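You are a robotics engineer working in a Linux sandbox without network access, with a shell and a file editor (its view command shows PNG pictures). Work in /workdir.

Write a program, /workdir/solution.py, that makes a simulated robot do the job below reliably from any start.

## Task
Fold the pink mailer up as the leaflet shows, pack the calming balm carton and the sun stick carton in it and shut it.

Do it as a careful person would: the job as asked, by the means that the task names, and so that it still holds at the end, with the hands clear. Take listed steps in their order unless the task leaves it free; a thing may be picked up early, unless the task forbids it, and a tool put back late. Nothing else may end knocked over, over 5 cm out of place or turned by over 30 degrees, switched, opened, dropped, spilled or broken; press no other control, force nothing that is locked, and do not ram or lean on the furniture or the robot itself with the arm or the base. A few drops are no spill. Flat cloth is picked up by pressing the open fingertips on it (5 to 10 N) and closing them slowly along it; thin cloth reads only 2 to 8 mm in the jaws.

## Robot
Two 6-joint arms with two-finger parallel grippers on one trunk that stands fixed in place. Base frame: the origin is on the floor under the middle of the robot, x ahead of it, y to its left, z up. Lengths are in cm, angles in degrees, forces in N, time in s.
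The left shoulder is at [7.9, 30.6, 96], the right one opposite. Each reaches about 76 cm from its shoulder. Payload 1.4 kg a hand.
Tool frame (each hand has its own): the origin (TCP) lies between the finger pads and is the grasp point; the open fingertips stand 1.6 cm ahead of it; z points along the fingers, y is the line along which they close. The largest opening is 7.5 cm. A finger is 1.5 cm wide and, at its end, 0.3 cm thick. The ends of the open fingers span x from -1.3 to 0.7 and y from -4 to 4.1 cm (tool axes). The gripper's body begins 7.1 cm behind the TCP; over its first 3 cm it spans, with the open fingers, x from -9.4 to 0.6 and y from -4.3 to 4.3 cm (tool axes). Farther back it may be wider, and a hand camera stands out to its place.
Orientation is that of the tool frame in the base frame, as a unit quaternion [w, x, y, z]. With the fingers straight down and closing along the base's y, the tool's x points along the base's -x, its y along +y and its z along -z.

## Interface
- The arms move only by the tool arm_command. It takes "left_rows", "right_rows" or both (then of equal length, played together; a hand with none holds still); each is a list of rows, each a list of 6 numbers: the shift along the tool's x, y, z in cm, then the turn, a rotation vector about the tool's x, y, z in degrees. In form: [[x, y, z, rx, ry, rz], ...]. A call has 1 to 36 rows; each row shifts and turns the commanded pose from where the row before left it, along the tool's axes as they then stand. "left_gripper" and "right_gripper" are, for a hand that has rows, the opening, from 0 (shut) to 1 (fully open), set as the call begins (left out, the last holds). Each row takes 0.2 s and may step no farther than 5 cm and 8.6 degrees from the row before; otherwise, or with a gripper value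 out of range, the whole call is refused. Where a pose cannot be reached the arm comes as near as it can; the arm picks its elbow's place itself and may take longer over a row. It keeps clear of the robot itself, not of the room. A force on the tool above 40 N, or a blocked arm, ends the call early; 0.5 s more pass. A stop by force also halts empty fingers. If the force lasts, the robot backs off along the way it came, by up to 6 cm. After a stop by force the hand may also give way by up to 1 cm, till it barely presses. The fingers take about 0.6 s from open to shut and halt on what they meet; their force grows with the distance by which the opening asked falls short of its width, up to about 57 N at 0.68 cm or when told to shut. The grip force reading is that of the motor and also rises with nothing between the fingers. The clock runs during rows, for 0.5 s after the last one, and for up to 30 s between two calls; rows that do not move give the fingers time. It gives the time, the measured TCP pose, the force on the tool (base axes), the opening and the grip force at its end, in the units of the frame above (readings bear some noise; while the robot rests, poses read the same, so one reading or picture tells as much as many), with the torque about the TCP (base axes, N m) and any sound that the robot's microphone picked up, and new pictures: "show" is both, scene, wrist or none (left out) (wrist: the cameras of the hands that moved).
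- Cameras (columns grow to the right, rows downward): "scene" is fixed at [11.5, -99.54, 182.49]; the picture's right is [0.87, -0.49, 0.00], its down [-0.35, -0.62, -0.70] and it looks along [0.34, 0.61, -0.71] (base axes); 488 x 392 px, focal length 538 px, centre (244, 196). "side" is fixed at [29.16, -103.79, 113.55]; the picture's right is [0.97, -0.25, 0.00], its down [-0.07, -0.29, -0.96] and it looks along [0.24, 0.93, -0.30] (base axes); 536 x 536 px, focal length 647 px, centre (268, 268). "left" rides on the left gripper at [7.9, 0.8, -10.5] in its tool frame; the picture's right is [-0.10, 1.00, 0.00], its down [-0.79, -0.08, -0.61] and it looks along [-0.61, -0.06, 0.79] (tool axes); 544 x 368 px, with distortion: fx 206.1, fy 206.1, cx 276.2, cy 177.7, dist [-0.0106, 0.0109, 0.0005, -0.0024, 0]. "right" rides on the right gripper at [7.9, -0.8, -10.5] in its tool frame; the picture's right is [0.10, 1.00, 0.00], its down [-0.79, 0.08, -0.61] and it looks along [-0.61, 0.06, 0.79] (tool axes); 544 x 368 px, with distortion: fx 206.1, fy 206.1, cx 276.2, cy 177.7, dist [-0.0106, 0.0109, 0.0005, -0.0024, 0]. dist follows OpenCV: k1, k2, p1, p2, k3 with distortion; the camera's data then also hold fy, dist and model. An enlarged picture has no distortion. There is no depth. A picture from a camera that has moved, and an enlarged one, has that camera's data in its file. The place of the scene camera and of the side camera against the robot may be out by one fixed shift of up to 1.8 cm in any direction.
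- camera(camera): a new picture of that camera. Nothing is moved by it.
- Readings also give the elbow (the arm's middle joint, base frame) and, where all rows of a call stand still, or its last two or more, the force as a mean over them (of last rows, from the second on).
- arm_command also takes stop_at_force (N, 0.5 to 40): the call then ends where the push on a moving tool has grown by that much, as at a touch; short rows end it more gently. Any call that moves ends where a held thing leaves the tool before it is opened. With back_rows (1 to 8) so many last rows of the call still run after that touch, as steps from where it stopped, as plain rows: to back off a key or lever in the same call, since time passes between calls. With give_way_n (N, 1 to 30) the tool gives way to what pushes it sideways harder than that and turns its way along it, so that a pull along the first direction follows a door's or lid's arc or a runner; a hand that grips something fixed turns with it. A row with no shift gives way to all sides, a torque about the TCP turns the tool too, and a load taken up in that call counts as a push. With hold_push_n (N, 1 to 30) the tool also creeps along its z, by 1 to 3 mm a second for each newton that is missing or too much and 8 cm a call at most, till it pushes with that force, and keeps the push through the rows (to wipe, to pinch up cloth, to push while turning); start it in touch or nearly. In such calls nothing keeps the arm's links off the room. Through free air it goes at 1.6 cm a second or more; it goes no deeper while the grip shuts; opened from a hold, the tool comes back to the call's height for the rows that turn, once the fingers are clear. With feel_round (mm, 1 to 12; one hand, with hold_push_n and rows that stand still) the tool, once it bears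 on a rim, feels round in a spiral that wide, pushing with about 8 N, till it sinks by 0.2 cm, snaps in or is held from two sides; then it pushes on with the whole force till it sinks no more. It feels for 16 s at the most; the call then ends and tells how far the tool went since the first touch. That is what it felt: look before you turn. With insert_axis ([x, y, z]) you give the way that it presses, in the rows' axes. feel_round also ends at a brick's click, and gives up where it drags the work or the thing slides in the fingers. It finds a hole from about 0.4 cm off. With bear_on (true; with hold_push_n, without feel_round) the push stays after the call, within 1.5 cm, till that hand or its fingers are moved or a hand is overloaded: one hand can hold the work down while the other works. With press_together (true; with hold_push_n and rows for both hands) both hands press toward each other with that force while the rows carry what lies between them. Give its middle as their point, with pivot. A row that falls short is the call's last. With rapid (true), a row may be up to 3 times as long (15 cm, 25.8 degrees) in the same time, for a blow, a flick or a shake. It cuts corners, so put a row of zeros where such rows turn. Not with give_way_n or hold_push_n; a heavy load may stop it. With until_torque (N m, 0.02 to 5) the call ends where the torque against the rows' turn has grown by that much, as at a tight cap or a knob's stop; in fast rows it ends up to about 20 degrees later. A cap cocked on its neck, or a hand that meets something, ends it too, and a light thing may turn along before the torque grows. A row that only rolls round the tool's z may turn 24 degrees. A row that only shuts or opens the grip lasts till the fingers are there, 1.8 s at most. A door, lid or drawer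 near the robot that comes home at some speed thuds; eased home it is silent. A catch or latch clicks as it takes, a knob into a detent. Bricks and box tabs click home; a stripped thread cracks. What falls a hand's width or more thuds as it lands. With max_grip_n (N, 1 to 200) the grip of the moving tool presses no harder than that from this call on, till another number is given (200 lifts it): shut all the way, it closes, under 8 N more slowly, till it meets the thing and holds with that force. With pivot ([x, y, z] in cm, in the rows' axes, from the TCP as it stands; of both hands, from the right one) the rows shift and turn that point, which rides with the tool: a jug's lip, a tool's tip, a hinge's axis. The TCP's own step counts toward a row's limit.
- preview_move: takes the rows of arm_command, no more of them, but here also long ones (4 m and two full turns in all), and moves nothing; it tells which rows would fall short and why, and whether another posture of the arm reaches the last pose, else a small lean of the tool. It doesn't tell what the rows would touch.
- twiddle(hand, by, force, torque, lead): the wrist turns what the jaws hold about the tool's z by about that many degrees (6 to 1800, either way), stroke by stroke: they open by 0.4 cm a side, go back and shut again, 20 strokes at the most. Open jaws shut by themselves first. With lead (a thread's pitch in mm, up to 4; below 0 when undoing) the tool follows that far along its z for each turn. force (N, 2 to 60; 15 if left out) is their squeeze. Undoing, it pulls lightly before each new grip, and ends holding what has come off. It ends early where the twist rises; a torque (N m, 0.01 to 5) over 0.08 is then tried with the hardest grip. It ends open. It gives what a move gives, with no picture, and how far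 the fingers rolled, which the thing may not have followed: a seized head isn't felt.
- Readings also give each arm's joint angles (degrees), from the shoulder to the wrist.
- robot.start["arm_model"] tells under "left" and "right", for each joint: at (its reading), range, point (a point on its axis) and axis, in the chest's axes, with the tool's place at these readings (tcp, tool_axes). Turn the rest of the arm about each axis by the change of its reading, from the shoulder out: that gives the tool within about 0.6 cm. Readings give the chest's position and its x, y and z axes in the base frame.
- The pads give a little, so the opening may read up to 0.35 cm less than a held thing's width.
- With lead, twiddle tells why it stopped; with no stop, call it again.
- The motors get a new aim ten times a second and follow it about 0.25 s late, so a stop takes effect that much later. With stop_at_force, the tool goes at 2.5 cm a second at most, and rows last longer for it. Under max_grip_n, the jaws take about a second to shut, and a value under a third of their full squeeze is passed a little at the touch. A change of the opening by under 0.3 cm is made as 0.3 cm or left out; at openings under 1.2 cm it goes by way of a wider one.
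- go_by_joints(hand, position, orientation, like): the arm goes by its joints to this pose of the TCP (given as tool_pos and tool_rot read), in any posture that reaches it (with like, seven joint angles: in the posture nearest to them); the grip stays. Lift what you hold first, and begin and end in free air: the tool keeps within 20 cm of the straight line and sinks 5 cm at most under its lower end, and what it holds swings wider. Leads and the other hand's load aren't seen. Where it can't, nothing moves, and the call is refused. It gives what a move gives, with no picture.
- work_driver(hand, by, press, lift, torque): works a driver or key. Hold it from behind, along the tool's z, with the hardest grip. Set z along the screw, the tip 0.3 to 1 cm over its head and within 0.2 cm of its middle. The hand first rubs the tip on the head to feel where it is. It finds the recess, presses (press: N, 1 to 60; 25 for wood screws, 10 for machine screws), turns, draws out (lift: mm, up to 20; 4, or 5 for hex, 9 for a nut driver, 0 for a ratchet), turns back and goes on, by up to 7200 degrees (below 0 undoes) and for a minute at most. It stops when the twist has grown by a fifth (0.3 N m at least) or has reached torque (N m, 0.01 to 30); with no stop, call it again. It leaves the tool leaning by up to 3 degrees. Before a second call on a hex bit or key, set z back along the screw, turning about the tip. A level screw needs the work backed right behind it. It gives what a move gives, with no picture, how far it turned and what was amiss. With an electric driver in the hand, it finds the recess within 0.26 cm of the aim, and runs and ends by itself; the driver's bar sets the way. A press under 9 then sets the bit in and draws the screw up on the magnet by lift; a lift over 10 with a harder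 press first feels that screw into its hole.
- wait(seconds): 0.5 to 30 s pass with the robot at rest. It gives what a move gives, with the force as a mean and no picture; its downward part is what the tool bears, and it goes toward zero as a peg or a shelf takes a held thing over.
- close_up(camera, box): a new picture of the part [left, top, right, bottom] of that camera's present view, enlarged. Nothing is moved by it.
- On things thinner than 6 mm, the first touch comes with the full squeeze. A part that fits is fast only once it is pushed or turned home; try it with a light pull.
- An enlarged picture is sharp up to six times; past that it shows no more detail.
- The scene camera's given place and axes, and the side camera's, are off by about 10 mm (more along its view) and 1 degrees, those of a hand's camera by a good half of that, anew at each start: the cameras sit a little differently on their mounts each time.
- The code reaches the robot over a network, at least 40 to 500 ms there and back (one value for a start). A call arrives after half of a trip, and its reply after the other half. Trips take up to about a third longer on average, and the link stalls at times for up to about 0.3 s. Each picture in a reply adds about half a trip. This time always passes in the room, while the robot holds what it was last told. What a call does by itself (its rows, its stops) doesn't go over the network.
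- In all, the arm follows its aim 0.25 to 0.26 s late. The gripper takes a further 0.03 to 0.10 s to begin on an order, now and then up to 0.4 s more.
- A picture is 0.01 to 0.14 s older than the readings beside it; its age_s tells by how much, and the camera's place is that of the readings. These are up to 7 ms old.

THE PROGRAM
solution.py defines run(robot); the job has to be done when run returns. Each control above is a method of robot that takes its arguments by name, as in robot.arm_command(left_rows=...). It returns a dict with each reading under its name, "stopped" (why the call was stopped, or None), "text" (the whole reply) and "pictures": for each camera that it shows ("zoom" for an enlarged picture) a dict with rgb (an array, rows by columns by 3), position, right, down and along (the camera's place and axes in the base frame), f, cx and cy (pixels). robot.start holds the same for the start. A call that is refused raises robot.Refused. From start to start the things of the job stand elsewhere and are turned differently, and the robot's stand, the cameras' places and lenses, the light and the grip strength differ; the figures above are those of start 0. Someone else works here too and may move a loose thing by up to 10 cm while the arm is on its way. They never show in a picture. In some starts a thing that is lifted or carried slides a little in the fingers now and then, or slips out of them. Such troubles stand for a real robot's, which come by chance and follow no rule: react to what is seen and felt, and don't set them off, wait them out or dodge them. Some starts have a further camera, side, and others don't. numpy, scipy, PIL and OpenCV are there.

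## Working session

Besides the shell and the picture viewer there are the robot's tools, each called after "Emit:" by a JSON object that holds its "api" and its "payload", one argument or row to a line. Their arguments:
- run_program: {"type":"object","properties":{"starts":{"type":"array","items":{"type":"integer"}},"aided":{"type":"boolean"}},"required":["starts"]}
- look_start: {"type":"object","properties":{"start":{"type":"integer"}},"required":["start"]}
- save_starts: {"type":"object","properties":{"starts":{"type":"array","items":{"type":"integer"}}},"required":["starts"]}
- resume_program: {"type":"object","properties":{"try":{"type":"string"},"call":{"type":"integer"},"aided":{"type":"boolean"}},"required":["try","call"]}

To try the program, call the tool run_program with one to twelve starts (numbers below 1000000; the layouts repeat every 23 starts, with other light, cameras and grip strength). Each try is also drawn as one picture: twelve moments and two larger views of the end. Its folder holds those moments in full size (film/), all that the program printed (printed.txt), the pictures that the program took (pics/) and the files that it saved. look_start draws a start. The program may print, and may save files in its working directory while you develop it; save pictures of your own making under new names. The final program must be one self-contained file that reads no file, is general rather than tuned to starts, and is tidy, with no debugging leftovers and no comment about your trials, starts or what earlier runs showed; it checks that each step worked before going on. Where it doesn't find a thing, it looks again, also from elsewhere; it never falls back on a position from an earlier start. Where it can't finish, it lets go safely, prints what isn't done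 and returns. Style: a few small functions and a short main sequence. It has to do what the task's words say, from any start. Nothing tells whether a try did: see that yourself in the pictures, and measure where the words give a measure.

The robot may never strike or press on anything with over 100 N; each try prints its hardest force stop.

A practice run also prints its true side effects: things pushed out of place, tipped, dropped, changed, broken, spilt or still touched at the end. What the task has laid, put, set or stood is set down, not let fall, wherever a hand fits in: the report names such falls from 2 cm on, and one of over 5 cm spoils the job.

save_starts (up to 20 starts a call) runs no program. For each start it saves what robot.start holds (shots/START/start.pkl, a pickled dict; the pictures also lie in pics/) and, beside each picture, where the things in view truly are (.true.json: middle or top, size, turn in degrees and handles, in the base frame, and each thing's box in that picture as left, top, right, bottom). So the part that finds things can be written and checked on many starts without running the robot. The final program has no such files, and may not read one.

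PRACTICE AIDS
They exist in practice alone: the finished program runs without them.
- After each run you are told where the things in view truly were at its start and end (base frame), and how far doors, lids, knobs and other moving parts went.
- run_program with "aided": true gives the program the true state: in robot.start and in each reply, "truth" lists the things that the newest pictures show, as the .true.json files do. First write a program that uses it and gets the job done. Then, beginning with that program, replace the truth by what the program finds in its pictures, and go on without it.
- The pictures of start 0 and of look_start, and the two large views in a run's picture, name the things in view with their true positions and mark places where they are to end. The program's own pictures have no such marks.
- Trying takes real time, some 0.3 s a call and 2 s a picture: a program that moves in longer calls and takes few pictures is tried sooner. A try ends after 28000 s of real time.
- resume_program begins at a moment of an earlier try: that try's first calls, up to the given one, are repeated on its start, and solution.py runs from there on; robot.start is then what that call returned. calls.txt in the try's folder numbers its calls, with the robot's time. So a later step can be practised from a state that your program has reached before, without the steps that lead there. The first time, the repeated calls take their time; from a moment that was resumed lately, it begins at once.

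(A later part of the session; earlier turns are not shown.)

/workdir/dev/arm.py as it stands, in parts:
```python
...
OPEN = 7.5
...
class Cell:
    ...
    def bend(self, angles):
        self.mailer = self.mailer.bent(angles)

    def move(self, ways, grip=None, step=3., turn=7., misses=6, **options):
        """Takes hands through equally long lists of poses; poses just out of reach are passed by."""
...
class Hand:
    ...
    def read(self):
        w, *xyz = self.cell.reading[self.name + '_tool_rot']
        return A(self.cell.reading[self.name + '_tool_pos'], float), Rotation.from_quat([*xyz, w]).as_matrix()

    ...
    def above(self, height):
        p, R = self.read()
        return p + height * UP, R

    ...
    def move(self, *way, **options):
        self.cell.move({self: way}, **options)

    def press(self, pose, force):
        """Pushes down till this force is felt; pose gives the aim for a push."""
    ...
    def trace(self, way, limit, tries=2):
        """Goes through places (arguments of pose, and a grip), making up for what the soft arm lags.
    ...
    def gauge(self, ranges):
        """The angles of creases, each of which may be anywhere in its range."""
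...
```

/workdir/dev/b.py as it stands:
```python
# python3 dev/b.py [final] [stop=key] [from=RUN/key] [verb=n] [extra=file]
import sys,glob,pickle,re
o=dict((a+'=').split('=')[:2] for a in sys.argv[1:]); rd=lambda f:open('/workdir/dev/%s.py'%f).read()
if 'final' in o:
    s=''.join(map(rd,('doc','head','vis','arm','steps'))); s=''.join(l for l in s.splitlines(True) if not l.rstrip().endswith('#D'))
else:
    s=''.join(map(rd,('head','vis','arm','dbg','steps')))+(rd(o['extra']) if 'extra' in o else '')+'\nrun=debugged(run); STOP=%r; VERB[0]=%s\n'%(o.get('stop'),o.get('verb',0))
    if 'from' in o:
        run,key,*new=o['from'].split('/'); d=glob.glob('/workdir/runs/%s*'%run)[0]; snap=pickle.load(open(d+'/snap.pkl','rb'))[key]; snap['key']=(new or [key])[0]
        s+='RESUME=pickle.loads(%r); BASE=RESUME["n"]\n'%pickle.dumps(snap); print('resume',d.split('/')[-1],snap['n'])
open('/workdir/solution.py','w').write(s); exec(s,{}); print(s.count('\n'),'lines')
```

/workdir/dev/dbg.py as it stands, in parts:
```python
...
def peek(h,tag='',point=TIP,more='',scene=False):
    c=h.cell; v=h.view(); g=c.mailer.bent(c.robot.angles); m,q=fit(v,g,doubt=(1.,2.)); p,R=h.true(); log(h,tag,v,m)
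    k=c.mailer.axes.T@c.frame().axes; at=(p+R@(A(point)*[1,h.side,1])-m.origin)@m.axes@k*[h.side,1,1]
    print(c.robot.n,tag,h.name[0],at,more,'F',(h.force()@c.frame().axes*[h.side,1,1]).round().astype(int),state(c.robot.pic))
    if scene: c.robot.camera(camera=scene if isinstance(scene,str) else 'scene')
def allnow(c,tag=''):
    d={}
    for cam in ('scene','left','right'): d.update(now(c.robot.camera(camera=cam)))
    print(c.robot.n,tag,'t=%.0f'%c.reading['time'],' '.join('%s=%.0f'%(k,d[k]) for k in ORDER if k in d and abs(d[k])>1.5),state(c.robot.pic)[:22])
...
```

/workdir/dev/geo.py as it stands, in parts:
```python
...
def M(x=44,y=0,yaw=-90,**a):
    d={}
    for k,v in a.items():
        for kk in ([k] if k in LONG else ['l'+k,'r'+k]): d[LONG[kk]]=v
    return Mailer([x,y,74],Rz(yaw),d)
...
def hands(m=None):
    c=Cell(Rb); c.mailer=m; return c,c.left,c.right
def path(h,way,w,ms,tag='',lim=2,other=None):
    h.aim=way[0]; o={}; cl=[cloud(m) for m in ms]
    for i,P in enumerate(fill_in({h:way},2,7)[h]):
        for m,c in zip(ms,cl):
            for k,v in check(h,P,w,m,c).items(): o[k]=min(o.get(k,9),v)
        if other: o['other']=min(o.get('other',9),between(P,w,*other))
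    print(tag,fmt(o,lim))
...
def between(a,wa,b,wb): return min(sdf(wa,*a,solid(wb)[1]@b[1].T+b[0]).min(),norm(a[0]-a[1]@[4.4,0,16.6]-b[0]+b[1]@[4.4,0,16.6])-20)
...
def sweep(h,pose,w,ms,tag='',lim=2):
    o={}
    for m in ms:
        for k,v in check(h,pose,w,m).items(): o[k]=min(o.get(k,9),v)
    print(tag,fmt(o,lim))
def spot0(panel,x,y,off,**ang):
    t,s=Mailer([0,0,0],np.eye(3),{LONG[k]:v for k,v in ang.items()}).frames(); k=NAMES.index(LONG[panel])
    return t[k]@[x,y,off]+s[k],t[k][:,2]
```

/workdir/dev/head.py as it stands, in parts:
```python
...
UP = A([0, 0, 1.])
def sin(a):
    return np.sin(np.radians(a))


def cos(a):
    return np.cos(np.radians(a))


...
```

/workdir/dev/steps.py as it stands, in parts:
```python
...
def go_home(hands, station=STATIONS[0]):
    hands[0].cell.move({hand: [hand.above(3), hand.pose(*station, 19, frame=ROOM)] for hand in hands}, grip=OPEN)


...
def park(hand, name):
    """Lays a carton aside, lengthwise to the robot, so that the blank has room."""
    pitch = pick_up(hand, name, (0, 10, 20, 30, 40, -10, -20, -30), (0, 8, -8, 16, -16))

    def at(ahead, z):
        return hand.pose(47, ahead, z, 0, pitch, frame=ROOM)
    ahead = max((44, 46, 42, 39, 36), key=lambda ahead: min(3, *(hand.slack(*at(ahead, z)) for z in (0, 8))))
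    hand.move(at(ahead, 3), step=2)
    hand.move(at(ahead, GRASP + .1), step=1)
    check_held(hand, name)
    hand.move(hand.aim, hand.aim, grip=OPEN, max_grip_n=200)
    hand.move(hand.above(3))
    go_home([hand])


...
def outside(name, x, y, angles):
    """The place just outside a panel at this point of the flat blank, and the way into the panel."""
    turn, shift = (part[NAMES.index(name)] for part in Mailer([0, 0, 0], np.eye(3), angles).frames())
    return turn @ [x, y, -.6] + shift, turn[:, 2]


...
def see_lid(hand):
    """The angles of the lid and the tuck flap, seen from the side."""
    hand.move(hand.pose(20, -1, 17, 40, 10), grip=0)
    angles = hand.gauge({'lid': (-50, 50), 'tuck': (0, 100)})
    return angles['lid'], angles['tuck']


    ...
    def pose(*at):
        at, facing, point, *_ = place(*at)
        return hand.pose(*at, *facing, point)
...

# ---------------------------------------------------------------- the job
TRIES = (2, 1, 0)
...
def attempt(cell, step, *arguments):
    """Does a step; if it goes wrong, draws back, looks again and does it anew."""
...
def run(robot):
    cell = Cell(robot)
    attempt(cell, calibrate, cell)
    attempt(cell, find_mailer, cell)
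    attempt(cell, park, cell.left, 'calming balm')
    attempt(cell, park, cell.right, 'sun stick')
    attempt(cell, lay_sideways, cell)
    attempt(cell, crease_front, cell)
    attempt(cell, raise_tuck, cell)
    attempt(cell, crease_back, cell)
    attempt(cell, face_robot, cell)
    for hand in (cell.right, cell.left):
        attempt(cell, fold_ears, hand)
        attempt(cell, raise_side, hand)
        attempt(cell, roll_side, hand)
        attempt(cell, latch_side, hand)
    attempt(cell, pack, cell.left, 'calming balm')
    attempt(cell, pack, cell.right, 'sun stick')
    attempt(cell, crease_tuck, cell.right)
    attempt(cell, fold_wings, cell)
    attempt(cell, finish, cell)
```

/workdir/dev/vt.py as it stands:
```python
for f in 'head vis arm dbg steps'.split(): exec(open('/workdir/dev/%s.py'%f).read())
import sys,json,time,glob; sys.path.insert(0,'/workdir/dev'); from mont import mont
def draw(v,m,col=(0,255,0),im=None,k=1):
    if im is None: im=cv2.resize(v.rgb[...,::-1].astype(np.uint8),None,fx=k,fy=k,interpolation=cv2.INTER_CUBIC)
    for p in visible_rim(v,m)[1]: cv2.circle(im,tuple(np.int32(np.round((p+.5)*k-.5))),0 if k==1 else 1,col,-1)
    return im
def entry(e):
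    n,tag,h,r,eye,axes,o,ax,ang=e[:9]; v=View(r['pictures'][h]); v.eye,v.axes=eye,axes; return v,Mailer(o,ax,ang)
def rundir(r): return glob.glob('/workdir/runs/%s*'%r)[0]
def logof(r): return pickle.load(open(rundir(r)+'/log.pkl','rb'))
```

```bash
cd /workdir && cat dev/geo.py dev/pv.py dev/lg.py dev/x2.py && ls dev/g1*.py && cat dev/g12.py dev/g11.py dev/g10.py
```

```text
for f in 'head vis arm'.split(): exec(open('/workdir/dev/%s.py'%f).read())
from scipy.ndimage import distance_transform_edt as edt
import itertools
np.set_printoptions(precision=1,suppress=True,linewidth=200)
G=.2; LO=A([-13,-9,-28.]); SHP=(140,90,165); _S={}
def solid(w):
    if w not in _S:
        x,y,z=np.meshgrid(*[LO[i]+G*np.arange(SHP[i]) for i in range(3)],indexing='ij'); ay=abs(y)
        xmin=np.interp(z,(-5.5,-4.3,-3,1.6),(-9.4,-6.3,-4.5,-.55)); t=np.interp(z,(-5.4,-1.2,1.6),(2.4,.65,.25))
        s=(z<=1.65)&(z>=-7.1)&(x<=.65)&(x>=xmin)&(ay>=w/2-.1)&(ay<=np.minimum(w/2+t,max(4.3,w/2+.7)))
        s|=(z<=-6.3)&(z>=-10.1)&(x<=.65)&(x>=-9.4)&(ay<=np.where(z<-7.1,4.3,max(w/2+.5,2.4)))
        s|=(z<=-10)&(z>=-22)&((x+4.4)**2+y*y<3.1**2)
        s|=(abs(z+12.3)<.5)&(x>-4)&(x<8)&(ay<.8); s|=((x-8.6)**2+(z+11.4)**2<1.8**2)&(ay<2)
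        pts=np.c_[x[s],y[s],z[s]]; _S[w]=((edt(~s)-edt(s)+s*.5-.5*~s)*G).astype(np.float32),pts[np.random.default_rng(0).choice(len(pts),2500)]
    return _S[w]
def sdf(w,p,R,pts):
    q=((pts-p)@R-LO)/G; ok=((q>0)&(q<A(SHP)-1)).all(1); d=np.full(len(pts),5.); i=np.round(q[ok]).astype(int); d[ok]=solid(w)[0][i[:,0],i[:,1],i[:,2]]; return d
g=np.stack(np.meshgrid(np.arange(-22.2,22.3,.45),np.arange(-12,29,.45)),-1).reshape(-1,2); k=panel_at(g); PX=np.r_[g[k>=0],RIM]; PK=np.r_[k[k>=0],RIM_OF]
def cloud(m):
    t,s=m.frames(); return np.einsum('nij,nj->ni',t[PK][:,:,:2],PX)+s[PK]
LONG={'F':'front','B':'back','L':'lid','T':'tuck'}
for s,n in(('l','left '),('r','right ')): LONG.update({s+k:n+v for k,v in dict(G='wing',FE='front ear',BE='back ear',O='outer',W='top',I='inner').items()})
SHORT={v:k for k,v in LONG.items()}; SHORT['base']='base'
def M(x=44,y=0,yaw=-90,**a):
    d={}
    for k,v in a.items():
        for kk in ([k] if k in LONG else ['l'+k,'r'+k]): d[LONG[kk]]=v
    return Mailer([x,y,74],Rz(yaw),d)
class Rb: start={s+'_tool_'+k:v for s in('left','right') for k,v in(('pos',[0,0,0]),('rot',[1,0,0,0]))}
def hands(m=None):
    c=Cell(Rb); c.mailer=m; return c,c.left,c.right
def path(h,way,w,ms,tag='',lim=2,other=None):
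    h.aim=way[0]; o={}; cl=[cloud(m) for m in ms]
    for i,P in enumerate(fill_in({h:way},2,7)[h]):
        for m,c in zip(ms,cl):
            for k,v in check(h,P,w,m,c).items(): o[k]=min(o.get(k,9),v)
        if other: o['other']=min(o.get('other',9),between(P,w,*other))
    print(tag,fmt(o,lim))
def ik(h,p,R):
    J=h.joints(p,R); hub,sh,el,fe,wr=[j[0] for j in J[:5]]; ac=J[1][1]; out=np.cross(ac,UP); ang=lambda v:np.degrees(np.arctan2(v@out,v[2]))
    q1=ang(el-sh); q3=wrap(ang(fe-el)-q1+13.76); q4=wrap(ang(wr-fe)-q1-q3); q5=90+np.degrees(np.arcsin(R[:,2]@ac)); ref=J[4][1]
    ref=ref*np.sign(np.cross(ac,wr-fe)@ref); q6=np.degrees(np.arctan2(np.cross(ref,R[:,0])@R[:,2],ref@R[:,0]))
    return dict(reach=51.6-norm(fe-sh),q4=88-abs(q4),q5=88-abs(q5-90),q6=118-abs(q6)),q6
def check(h,pose,w,m,pts=None):
    p,R=pose; d=sdf(w,p,R,cloud(m) if pts is None else pts)-.15; o={}
    for k in np.unique(PK[d<2.5]): o[SHORT[NAMES[k]]]=d[PK==k].min()
    hp=solid(w)[1]@R.T+p; far=solid(w)[1][:,2]<-.5; o['table']=hp[far,2].min()-74; lo=hp[:,2]<90
    if lo.any(): o['body']=hp[lo,0].min()-21.5
    j=ik(h,p,R)[0]; o.update(reach=j['reach'],q4=j['q4']/4,q6=j['q6']/4,q5=j['q5']/4); return o
def between(a,wa,b,wb): return min(sdf(wa,*a,solid(wb)[1]@b[1].T+b[0]).min(),norm(a[0]-a[1]@[4.4,0,16.6]-b[0]+b[1]@[4.4,0,16.6])-20)
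def fmt(o,lim=1.5): return ' '.join('%s%.1f'%(k+':',v) for k,v in sorted(o.items(),key=lambda t:t[1]) if v<lim)
def scan(h,stages,skip=(),leans=range(-10,61,10),pitches=range(-20,61,10),spins=range(-90,91,30),top=4,cap=2.):
    """stages: [(mailer,(x,y,z),w,point)] one orientation for all"""
    res=[]; cl=[cloud(s[0]) for s in stages]
    for o in itertools.product(leans,pitches,spins):
        worst={}
        for (m,xyz,w,pt),c in zip(stages,cl):
            for k,v in check(h,h.pose(*xyz,*o,point=pt,frame=m),w,m,c).items(): worst[k]=min(worst.get(k,9),v)
            if min([9]+[v+skip.get(k,0) for k,v in worst.items()])<-.3: break
        else: res.append((min([cap]+[v+skip.get(k,0) for k,v in worst.items()]),o,worst))
    res.sort(key=lambda r:-r[0])
    for r in res[:top]: print('   ',r[1],fmt(r[2],2))
    return res
def arc(r,a,t=.45): return r*cos(a)+t*sin(a),.15+r*sin(a)-t*cos(a)
def sweep(h,pose,w,ms,tag='',lim=2):
    o={}
    for m in ms:
        for k,v in check(h,pose,w,m).items(): o[k]=min(o.get(k,9),v)
    print(tag,fmt(o,lim))
def spot0(panel,x,y,off,**ang):
    t,s=Mailer([0,0,0],np.eye(3),{LONG[k]:v for k,v in ang.items()}).frames(); k=NAMES.index(LONG[panel])
    return t[k]@[x,y,off]+s[k],t[k][:,2]
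# preview of wrist views: pv([(hand,pose,mailer,tag)])
exec(open('/workdir/dev/geo.py').read())
import sys; sys.path.insert(0,'/workdir/dev'); from mont import mont
def pv(items,w=7.5,scale=.6,cols=3):
    ims=[]
    for h,(p,R),m,tag in items:
        s=h.side; eye=p+R@[7.9,-.8*s,-10.5]; ax=A([[.1*s,1,0],[-.79,.08*s,-.61],[-.61,.06*s,.79]])@R.T
        pr=lambda P:(lambda q:A([276,178])+206*q[...,:2]/np.maximum(q[...,2:],.3))((P-eye)@ax.T)
        im=np.full((368,544,3),(90,160,200),np.uint8); t,sh=m.frames()
        g=np.stack(np.meshgrid(np.arange(-22.2,22.3,.12),np.arange(-12,29,.12)),-1).reshape(-1,2); k=panel_at(g); g=g[k>=0]; k=k[k>=0]
        P=np.einsum('nij,nj->ni',t[k][:,:,:2],g)+sh[k]; col=np.c_[120+(k*37)%90,90+(k*53)%70,170+(k*29)%80]
        solid(w); d=_S[w][0]; H=(np.argwhere((d<0)&(d>-.25))*G+LO); H=H[H[:,2]>-9]@R.T+p
        P=np.r_[P,H]; col=np.r_[col,np.full((len(H),3),30)]; z=(P-eye)@ax[2]; o=np.argsort(-z); o=o[z[o]>1]; u=np.int32(pr(P[o]))
        for (a,b),c_,zz in zip(u,col[o],z[o]):
            if -5<a<550 and -5<b<375: r=int(22/zz)+1; im[max(b-r,0):max(b+r,0),max(a-r,0):max(a+r,0)]=c_
        cv2.putText(im,str(tag),(4,18),0,.6,(0,255,255),2); ims.append(im)
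    mont(ims,'/workdir/m0.png',cols,scale)
box=dict(F=90,B=90,FE=90,BE=90,O=90,W=90,I=90); Z=(0,0,0)
# python3 dev/lg.py RUN [+] n|tag ... -> m0.png of logged wrist views (+: draw the model)
exec(open('/workdir/dev/vt.py').read())
ims=[]
for e in logof(sys.argv[1]):
    if e[1] in sys.argv[2:] or str(e[0]) in sys.argv[2:]:
        v,m=entry(e); im=draw(v,m) if '+' in sys.argv else v.rgb[...,::-1].astype(np.uint8).copy(); cv2.putText(im,'%d %s'%e[:2],(4,16),0,.6,(0,255,255),2); ims.append(im)
        if e[1]=='carton':
            for n in CARTONS:
                p=carton_pixels(v,n)
                if p is not None: cv2.polylines(im,[cv2.convexHull(np.int32(p))],True,(255,0,0))
mont(ims,'/workdir/m0.png',min(3,len(ims)),.7 if len(ims)>2 else 1)
_cf=crease_tuck
def crease_tuck(hand):
    hand.cell.bend({'back':90,'left outer':90,'right outer':90}); _cf(hand)
dev/g1.py
dev/g10.py
dev/g11.py
dev/g12.py
exec(open('/workdir/dev/geo.py').read())
box=dict(F=90,B=90,FE=90,BE=90,O=90,W=90,I=90); Z=(0,0,0)
c,L,R=hands(M(41,-1,-88)); m0=c.mailer; hp=R.pose(3,-5.65,4.1,47,0,90,point=Z)
def at(angle,away=0,lid=0):
    return L.pose(3.5+away,0,13.3+away/2,58,0,90,Z,frame=Mailer(m0.origin+m0.axes@[-7.72,5.65-7*sin(lid),0],m0.axes@Rz(angle)))
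ms=[M(41,-1,-88,**box,L=k,T=55,rG=97) for k in (-5,0)]
path(L,[L.pose(20,-1,17,40,10),at(4,8,-5),at(4,4,-5),at(4,0,-5),at(4)],7.5,ms,'approach',3,(hp,.3))
sweep(R,hp,.3,ms,'holder',3)
exec(open('/workdir/dev/pv.py').read())
c,L,R=hands(M(41)); m=M(41,0,-90,**box,L=-20,T=57,G=90); m2=M(41,0,-90,**box,L=90,T=90,G=90); m3=M(41,0,-90,**box,L=-31,T=19,G=0)
it=[]
for mm,o in ((m,(0,-4,22,0,20,0)),(m,(0,-3,24,0,10,0)),(m,(0,-4,19,0,25,0)),(m3,(0,-4,22,0,20,0)),(m2,(0,-4,22,0,20,0)),(m2,(0,-4,14,0,20,0))):
    P=R.pose(*o); sweep(R,P,7.5,[mm],o,3); it.append((R,P,mm,o))
pv(it)
exec(open('/workdir/dev/geo.py').read())
box=dict(F=90,B=90,FE=90,BE=90,O=90,W=90,I=90); Z=(0,0,0)
for X in (41,42.5):
  c,L,R=hands(M(X)); hp=L.pose(3,-5.65,4.3,47,0,90,point=Z); print('X',X)
  for lean in (45,):
    for Lk,T in ((-40,19),(-31,19),(-28,70),(-25,112),(-20,115)):
        m=M(X,0,-90,**box,L=Lk,T=T); p,_=spot0('T',5.7,26,0,B=90,L=Lk,T=T)
        P=R.pose(*p,lean,max(T+Lk,-12),-90,point=Z); sweep(R,P,.3,[m],('tuck',Lk,T,'h%.0f'%between(P,.3,hp,.3)),2)
  for L0 in (-31,-12):
    for G_,dL in ((-30,0),(0,0),(40,22),(80,25),(125,20)):
        m=M(X,0,-90,**box,L=L0+dL,T=57,rG=max(G_,0)); p,_=spot0('rG',7.72+3.8,17.9,-.6,B=90,L=L0+dL,rG=G_)
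        P=R.pose(*p,58,np.clip(L0+dL,-12,10),-90,point=(.05,-3.75,1.85)); sweep(R,P,7.5,[m],('wing',L0+dL,G_,'h%.0f'%between(P,7.5,hp,.3)),2)
        if G_==80: sweep(L,hp,.3,[M(X,0,-90,**box,L=L0+dL,T=57,G=92)],'   holder',2)
  bs=L.pose(4.5,6.5,2.5,52,-3)
  sweep(L,bs,0,[M(X,0,-90,**box,L=k,T=57,G=92) for k in (-25,0,60)],'backstop',2)
  for Lk,T,pit in ((-20,57,-5),(-5,57,0),(20,80,10),(35,100,25),(50,118,35),(60,120,35),(68,112,35)):
    m=M(X,0,-90,**box,L=Lk,T=T,G=92); p,_=spot0('T',0,22.91+3.8,-.4,B=90,L=Lk,T=T)
    P=R.pose(*p,30,pit,90); sweep(R,P,0,[m],('close',Lk,T,p,'h%.0f'%between(P,0,bs,0)),2)
```

```bash
cd /workdir && python3 - <<'E'
s=open('dev/steps.py').read()
new='''def steer_tuck(hand):
    """Brings the lid down with one finger on it and one on the tuck flap, which so enters behind the front wall."""
    def cup(lid, tuck, force, up=0):
        place, into = outside('tuck', 1, 26.7, {'back': 90, 'lid': lid, 'tuck': tuck})
        grip = min(7.6 * cos(tuck / 2) + .5 * sin(tuck / 2), OPEN)
        return place + .35 * into + up * UP, (28, max(lid + tuck / 2 - 90, 5), 90), (.05, grip / 2, 1.85), force * into, grip
    lid, tuck = see_lid(hand)
    at, facing, point, *_ = cup(lid, tuck, 0, 3)
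    hand.move(hand.pose(16, -1, 22, 35, 5, 60), hand.pose(*at, *facing, point), grip=OPEN)
    hand.trace([cup(*k) for k in ((lid, tuck, 0), (15, 62, 1), (30, 72, 1.5), (42, 85, 2), (48, 100, 2.5), (52, 114, 3),
                                  (57, 120, 3), (63, 118, 3), (68, 114, 2))], 16)

    def on_lid(lid):
        place, into = outside('lid', 1, 19.5, {'back': 90, 'lid': lid})
        return place + .35 * into, (28, 5, 90), (.05, -2.75, 1.85), 3 * into, 5.5
    hand.trace([on_lid(angle) for angle in (72, 80, 88)], 16)
    hand.move(hand.above(2), step=1)
    peek(hand, 'off')  #D


def shut_lid(cell):
    hand, backstop = cell.right, cell.left
    see_lid(backstop)
    backstop.move(backstop.pose(17, 7, 8, 55), *[backstop.pose(x, 7.8, 2.5, 52, -3) for x in (13, 4)], step=2)
    backstop.move(backstop.pose(4, 5.9, 2.5, 52, -3), step=1)
    steer_tuck(hand)
    backstop.move(*[backstop.pose(x, 7.8, 2.5, 52, -3) for x in (4, 13)], backstop.pose(17, 7, 8, 55), step=2)
    go_home([backstop])
    hand.move(hand.pose(0, -3.8, 10, 0, 10), grip=0)
    peek(hand, 'over')  #D
    hand.press(lambda push: hand.pose(0, -3.8, 6.7, 0, 10, push=push), 11)
    peek(hand, 'pressed')  #D
    hand.move(hand.above(3), step=1)
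    hand.move(hand.pose(16, -6, 14, 30, 15))
    cell.bend({'lid': 90, 'tuck': 90})
    hand.gauge({'lid': (40, 92)})
    go_home([hand])
    allnow(cell)  #D


# ---------------------------------------------------------------- the job'''
s=s.replace('# ---------------------------------------------------------------- the job',new)
s=s.replace("    attempt(cell, finish, cell)","    attempt(cell, shut_lid, cell)\n    attempt(cell, finish, cell)")
s=s.replace("""    hand.move(hand.aim, hand.aim, grip=OPEN, max_grip_n=200)
    hand.move(pose(9, 1.9, 12.8), pose(14, 2, 13), pose(18, 2, 15), hand.pose(20, 0, 17, 50, 10, -45), step=1.5)
""","""    hand.move(*[pose(x, y, 12.8, (0, 0, 0), 5) for x, y in ((5.3, 3), (6.4, 2.4), (8, 2.2), (10, 2.3), (14, 2.5))],
              pose(18, 2, 15), hand.pose(20, 0, 17, 50, 10, -45), step=1, grip=5, max_grip_n=200)
""")
open('dev/steps.py','w').write(s)
E
cat > dev/g13.py <<'E'
exec(open('/workdir/dev/geo.py').read())
box=dict(F=90,B=90,FE=90,BE=90,O=90,W=90,I=90); Z=(0,0,0)
c,L,R=hands(M(41)); bs=L.pose(4,5.9,2.5,52,-3)
ms=[M(41,0,-90,**box,L=-4,T=42,G=97)]
path(L,[L.pose(20,-1,17,40,10),L.pose(17,7,8,55),L.pose(13,7.8,2.5,52,-3),L.pose(4,7.8,2.5,52,-3),bs],0,ms,'bs')
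def cup(lid,tuck,up=0):
    p,n=spot0('T',1,26.7,-.25,B=90,L=lid,T=tuck); g=min(7.6*cos(tuck/2)+.5*sin(tuck/2),7.5)
    return R.pose(*(p+up*UP),28,max(lid+tuck/2-90,5),90,(.05,g/2,1.85)),round(g,1)
path(R,[R.pose(20,-1,17,40,10),R.pose(16,-1,22,35,5,60),cup(-4,42,3)[0]],7.5,ms,'appr',2,(bs,0))
for k in ((-4,42),(15,62),(30,72),(42,85),(48,100),(52,114),(57,120),(63,118),(68,114)):
    P,g=cup(*k); sweep(R,P,g,[M(41,0,-90,**box,L=k[0],T=k[1],G=97)],(k,g,'h%.0f'%between(P,g,bs,0)))
for l in (72,80,88):
    p,n=spot0('L',1,19.5,-.25,B=90,L=l); P=R.pose(*p,28,5,90,(.05,-2.75,1.85)); sweep(R,P,5.5,[M(41,0,-90,**box,L=l,T=100 if l<85 else 90,G=90)],(l,'h%.0f'%between(P,5.5,bs,0)))
E
python3 dev/g13.py; python3 dev/b.py from=064/finish.1/shut_lid.1 verb=2
```

```text
bs lO:-0.7 B:-0.5 lBE:-0.5 L:-0.5 lG:-0.5 lI:-0.0 lW:-0.0
appr reach:0.3 T:1.2 q4:1.4
((-4, 42), np.float64(7.3), 'h5') T:-0.3 reach:1.9
((15, 62), np.float64(6.8), 'h5') T:-0.0
((30, 72), np.float64(6.4), 'h5') T:0.0
((42, 85), np.float64(5.9), 'h5') T:0.1 L:0.7
((48, 100), np.float64(5.3), 'h5') T:-0.0 L:0.1
((52, 114), np.float64(4.6), 'h5') T:-0.0 L:0.2
((57, 120), np.float64(4.2), 'h5') L:-0.0 T:-0.0
((63, 118), np.float64(4.3), 'h5') T:-0.0 L:0.1 F:1.4
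((68, 114), np.float64(4.6), 'h5') T:-0.0 L:0.2 F:0.5
(72, 'h5') L:0.1 T:1.7
(80, 'h5') L:0.1 F:1.8 T:1.8
(88, 'h5') L:0.0 F:1.6 T:1.8
resume 064_start20 522
1266 lines
```

Emit:
{"api": "resume_program", "payload": {
  "try": "064_start20",
  "call": 522,
  "aided": true
}}

```text
start 20: the program ran to its end; ended at 993 s after 51 calls; force stops 0; side effects: none; picture: runs/065_start20/film.png
truly, at the start (base frame, cm): pink mailer middle [55.3, 11.8, 74.1], turned 146.0 degrees; calming balm carton middle [54.3, 35.5, 74.9], turned -167.0 degrees; pink mailer inside top [55.1, 11.4, 74.3], turned 146.0 degrees; sun stick carton middle [67.6, -30.8, 74.9], turned -123.0 degrees; pink mailer right inner wall middle [39.5, 22.2, 74.1], turned to 0.0 degrees (shut 90.0, open 0.0); pink mailer right wall top middle [42.4, 20.3, 74.1], turned to 0.0 degrees (shut 90.0, open 0.0); pink mailer tuck flap middle [41.1, -9.7, 74.1], turned to -0.0 degrees (shut 90.0, open 0.0)
truly, at the end (base frame, cm): pink mailer middle [41.5, 0.2, 74.1], turned -69.0 degrees; calming balm carton middle [41.2, 3.2, 75.2], turned 109.0 degrees; pink mailer inside top [41.9, 0.4, 74.3], turned -69.0 degrees; sun stick carton middle [43.5, -2.8, 75.2], turned -75.0 degrees; pink mailer left wall top middle [38.5, 8.2, 80.4], turned to 91.7 degrees (shut 90.0, open 0.0); pink mailer left lid wing middle [38.6, 6.9, 81.8], turned to 100.9 degrees (shut 90.0, open 0.0); pink mailer left outer wall middle [38.4, 8.5, 77.3], turned to 89.6 degrees (shut 90.0, open 0.0); pink mailer tuck flap middle [35.7, -2.0, 86.3], turned to 43.8 degrees (shut 90.0, open 0.0); pink mailer left inner wall middle [38.6, 7.8, 77.3], turned to 87.6 degrees (shut 90.0, open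 0.0); pink mailer right lid wing middle [43.8, -6.8, 81.7], turned to 96.8 degrees (shut 90.0, open 0.0); pink mailer right wall top middle [44.5, -7.7, 80.5], turned to 87.9 degrees (shut 90.0, open 0.0); pink mailer right outer wall middle [44.6, -8.0, 77.3], turned to 89.6 degrees (shut 90.0, open 0.0); pink mailer right inner wall middle [44.4, -7.4, 77.4], turned to 91.5 degrees (shut 90.0, open 0.0); pink mailer lid middle [42.5, 0.6, 83.6], turned to 53.7 degrees (shut 90.0, open 0.0); pink mailer front wall middle [36.3, -1.8, 77.3], turned to 90.8 degrees (shut 90.0, open 0.0); pink mailer back wall middle [46.7, 2.2, 77.3], turned to 91.2 degrees (shut 90.0, open 0.0)
truly, parts that move: pink mailer right inner wall turns from 90 (shut) to 0 (open) degrees: 0 at the start, 0 to 91.5 on the way, 91.5 at the end; pink mailer right wall top turns from 90 (shut) to 0 (open) degrees: 0 at the start, 0 to 88.1 on the way, 87.9 at the end; pink mailer tuck flap turns from 90 (shut) to 0 (open) degrees: -0 at the start, -0 to 94.3 on the way, 43.8 at the end; pink mailer left lid wing turns from 90 (shut) to 0 (open) degrees: -1.3 at the start, -1.3 to 172 on the way, 100.9 at the end; pink mailer right lid wing turns from 90 (shut) to 0 (open) degrees: 0 at the start, 0 to 172 on the way, 96.8 at the end; pink mailer left wall top turns from 90 (shut) to 0 (open) degrees: 91.9 at the start, 91.7 to 91.9 on the way, 91.7 at the end; pink mailer right front ear turns from 90 (shut) to 0 (open) degrees: 89.5 at the start, 89.5 to 89.5 on the way, 89.5 at the end; pink mailer left outer wall turns from 90 (shut) to 0 (open) degrees: 89.6 at the start, 89.6 to 89.6 on the way, 89.6 at the end
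== shut_lid.1 522 t924
524 see_lid l q0.90 d1.2,2  
   gauge L -5(-4) T 42(42)
528 see_lid r q0.85 d1.3,2  # M40.8,-0.9 y-88 t0 
   gauge L -3(-4) T 40(42)
531 t0 r [ 1.3  4.3 19.7] want [ 1.   4.2 20.6] lead [-0.1  0.1  0.1] F [-1  4  3] # T=52
533 t1 r [ 1.8 -0.4 17.5] want [ 1.  -0.8 18.1] lead [-0.3  0.2  0.3] F [-1  4  3] # L=21 T=62
535 t2 r [ 1.7 -3.1 15. ] want [ 1.  -3.6 15.4] lead [-0.4  0.2  0.2] F [0 1 2] # L=36 T=70
537 t3 r [ 1.8 -4.8 12. ] want [ 1.  -4.9 12.5] lead [-0.7  0.4  0.2] F [-2  1  3] # M40.9,-0.9 y-87 t0 L=52 T=81
540 t4 r [ 1.6 -5.2 10.2] want [ 1.  -4.7 10.7] lead [-0.8  0.8  0.4] F [ 2 -4  3] # M41.3,-0.5 y-84 t0 L=60 T=90
542 t5 r [ 1.4 -3.8  8.4] want [ 1.  -4.1  9.6] lead [-0.9  0.8  0.5] F [ 0 -1  2] # M42.0,0.1 y-77 t0 L=68 T=94
544 t6 r [ 0.9 -3.9  7.6] want [ 1.  -4.   8.6] lead [-1.1  0.6  0.6] F [ 1 -2  3] # M42.4,0.3 y-73 t0 L=72 T=91
546 t7 r [ 1.3 -3.6  6.7] want [ 1.  -4.3  7.6] lead [-1.1  0.4  0.5] F [ 1 -3  2] # M42.5,0.6 y-71 t0 L=76 T=87
549 t8 r [ 0.4 -3.9  6.1] want [ 1.  -4.6  6.8] lead [-0.5 -0.2 -0.1] F [ 0 -2  2] # M42.5,0.6 y-70 t0 
552 t0 r [ 1.1 -1.5  7.9] want [ 1.  -1.5  9. ] lead [-0.5  1.1  0.9] F [ 0 -1  1] # M41.0,0.0 y-70 t0 B=91 L=82 T=55
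555 t1 r [ 1.3 -2.3  6.7] want [ 1.  -1.7  8. ] lead [-1.   1.7  1. ] F [ 2 -1  2] # L=86 T=52
558 t2 r [ 0.6 -1.2  6.4] want [ 1.  -1.9  7. ] lead [-0.7  1.1 -0.2] F [ 1 -2 10] # M41.6,0.5 y-69 t0 T=40
560 off r [ 0.4 -4.4  8.3]  F [-1  1  0] # L=76 T=42
564 over r [ 1.1 -3.4  9.8]  F [ 1 -3  0] # M41.5,0.4 y-70 t0 L=73 T=45
   press 6 9
566 pressed r [ 1.4 -4.2  7.4]  F [-1  1  9] # L=87 T=40
569 shut_lid r q0.83 d1.7,1 T~90 L~64 # M41.5,0.2 y-69 t0 L=54 T=44
   gauge L 64(54)
573  t=991 F=91 B=91 L=54 T=44 lG=101 rG=97 lO=90 lW=92 lI=88 rO=90 rW=88 rI=92 
== finish.1 573 t991
```

```bash
cd /workdir && python3 dev/lg.py 065 531 535 540 542 544 549
```

```text
(no output)
```

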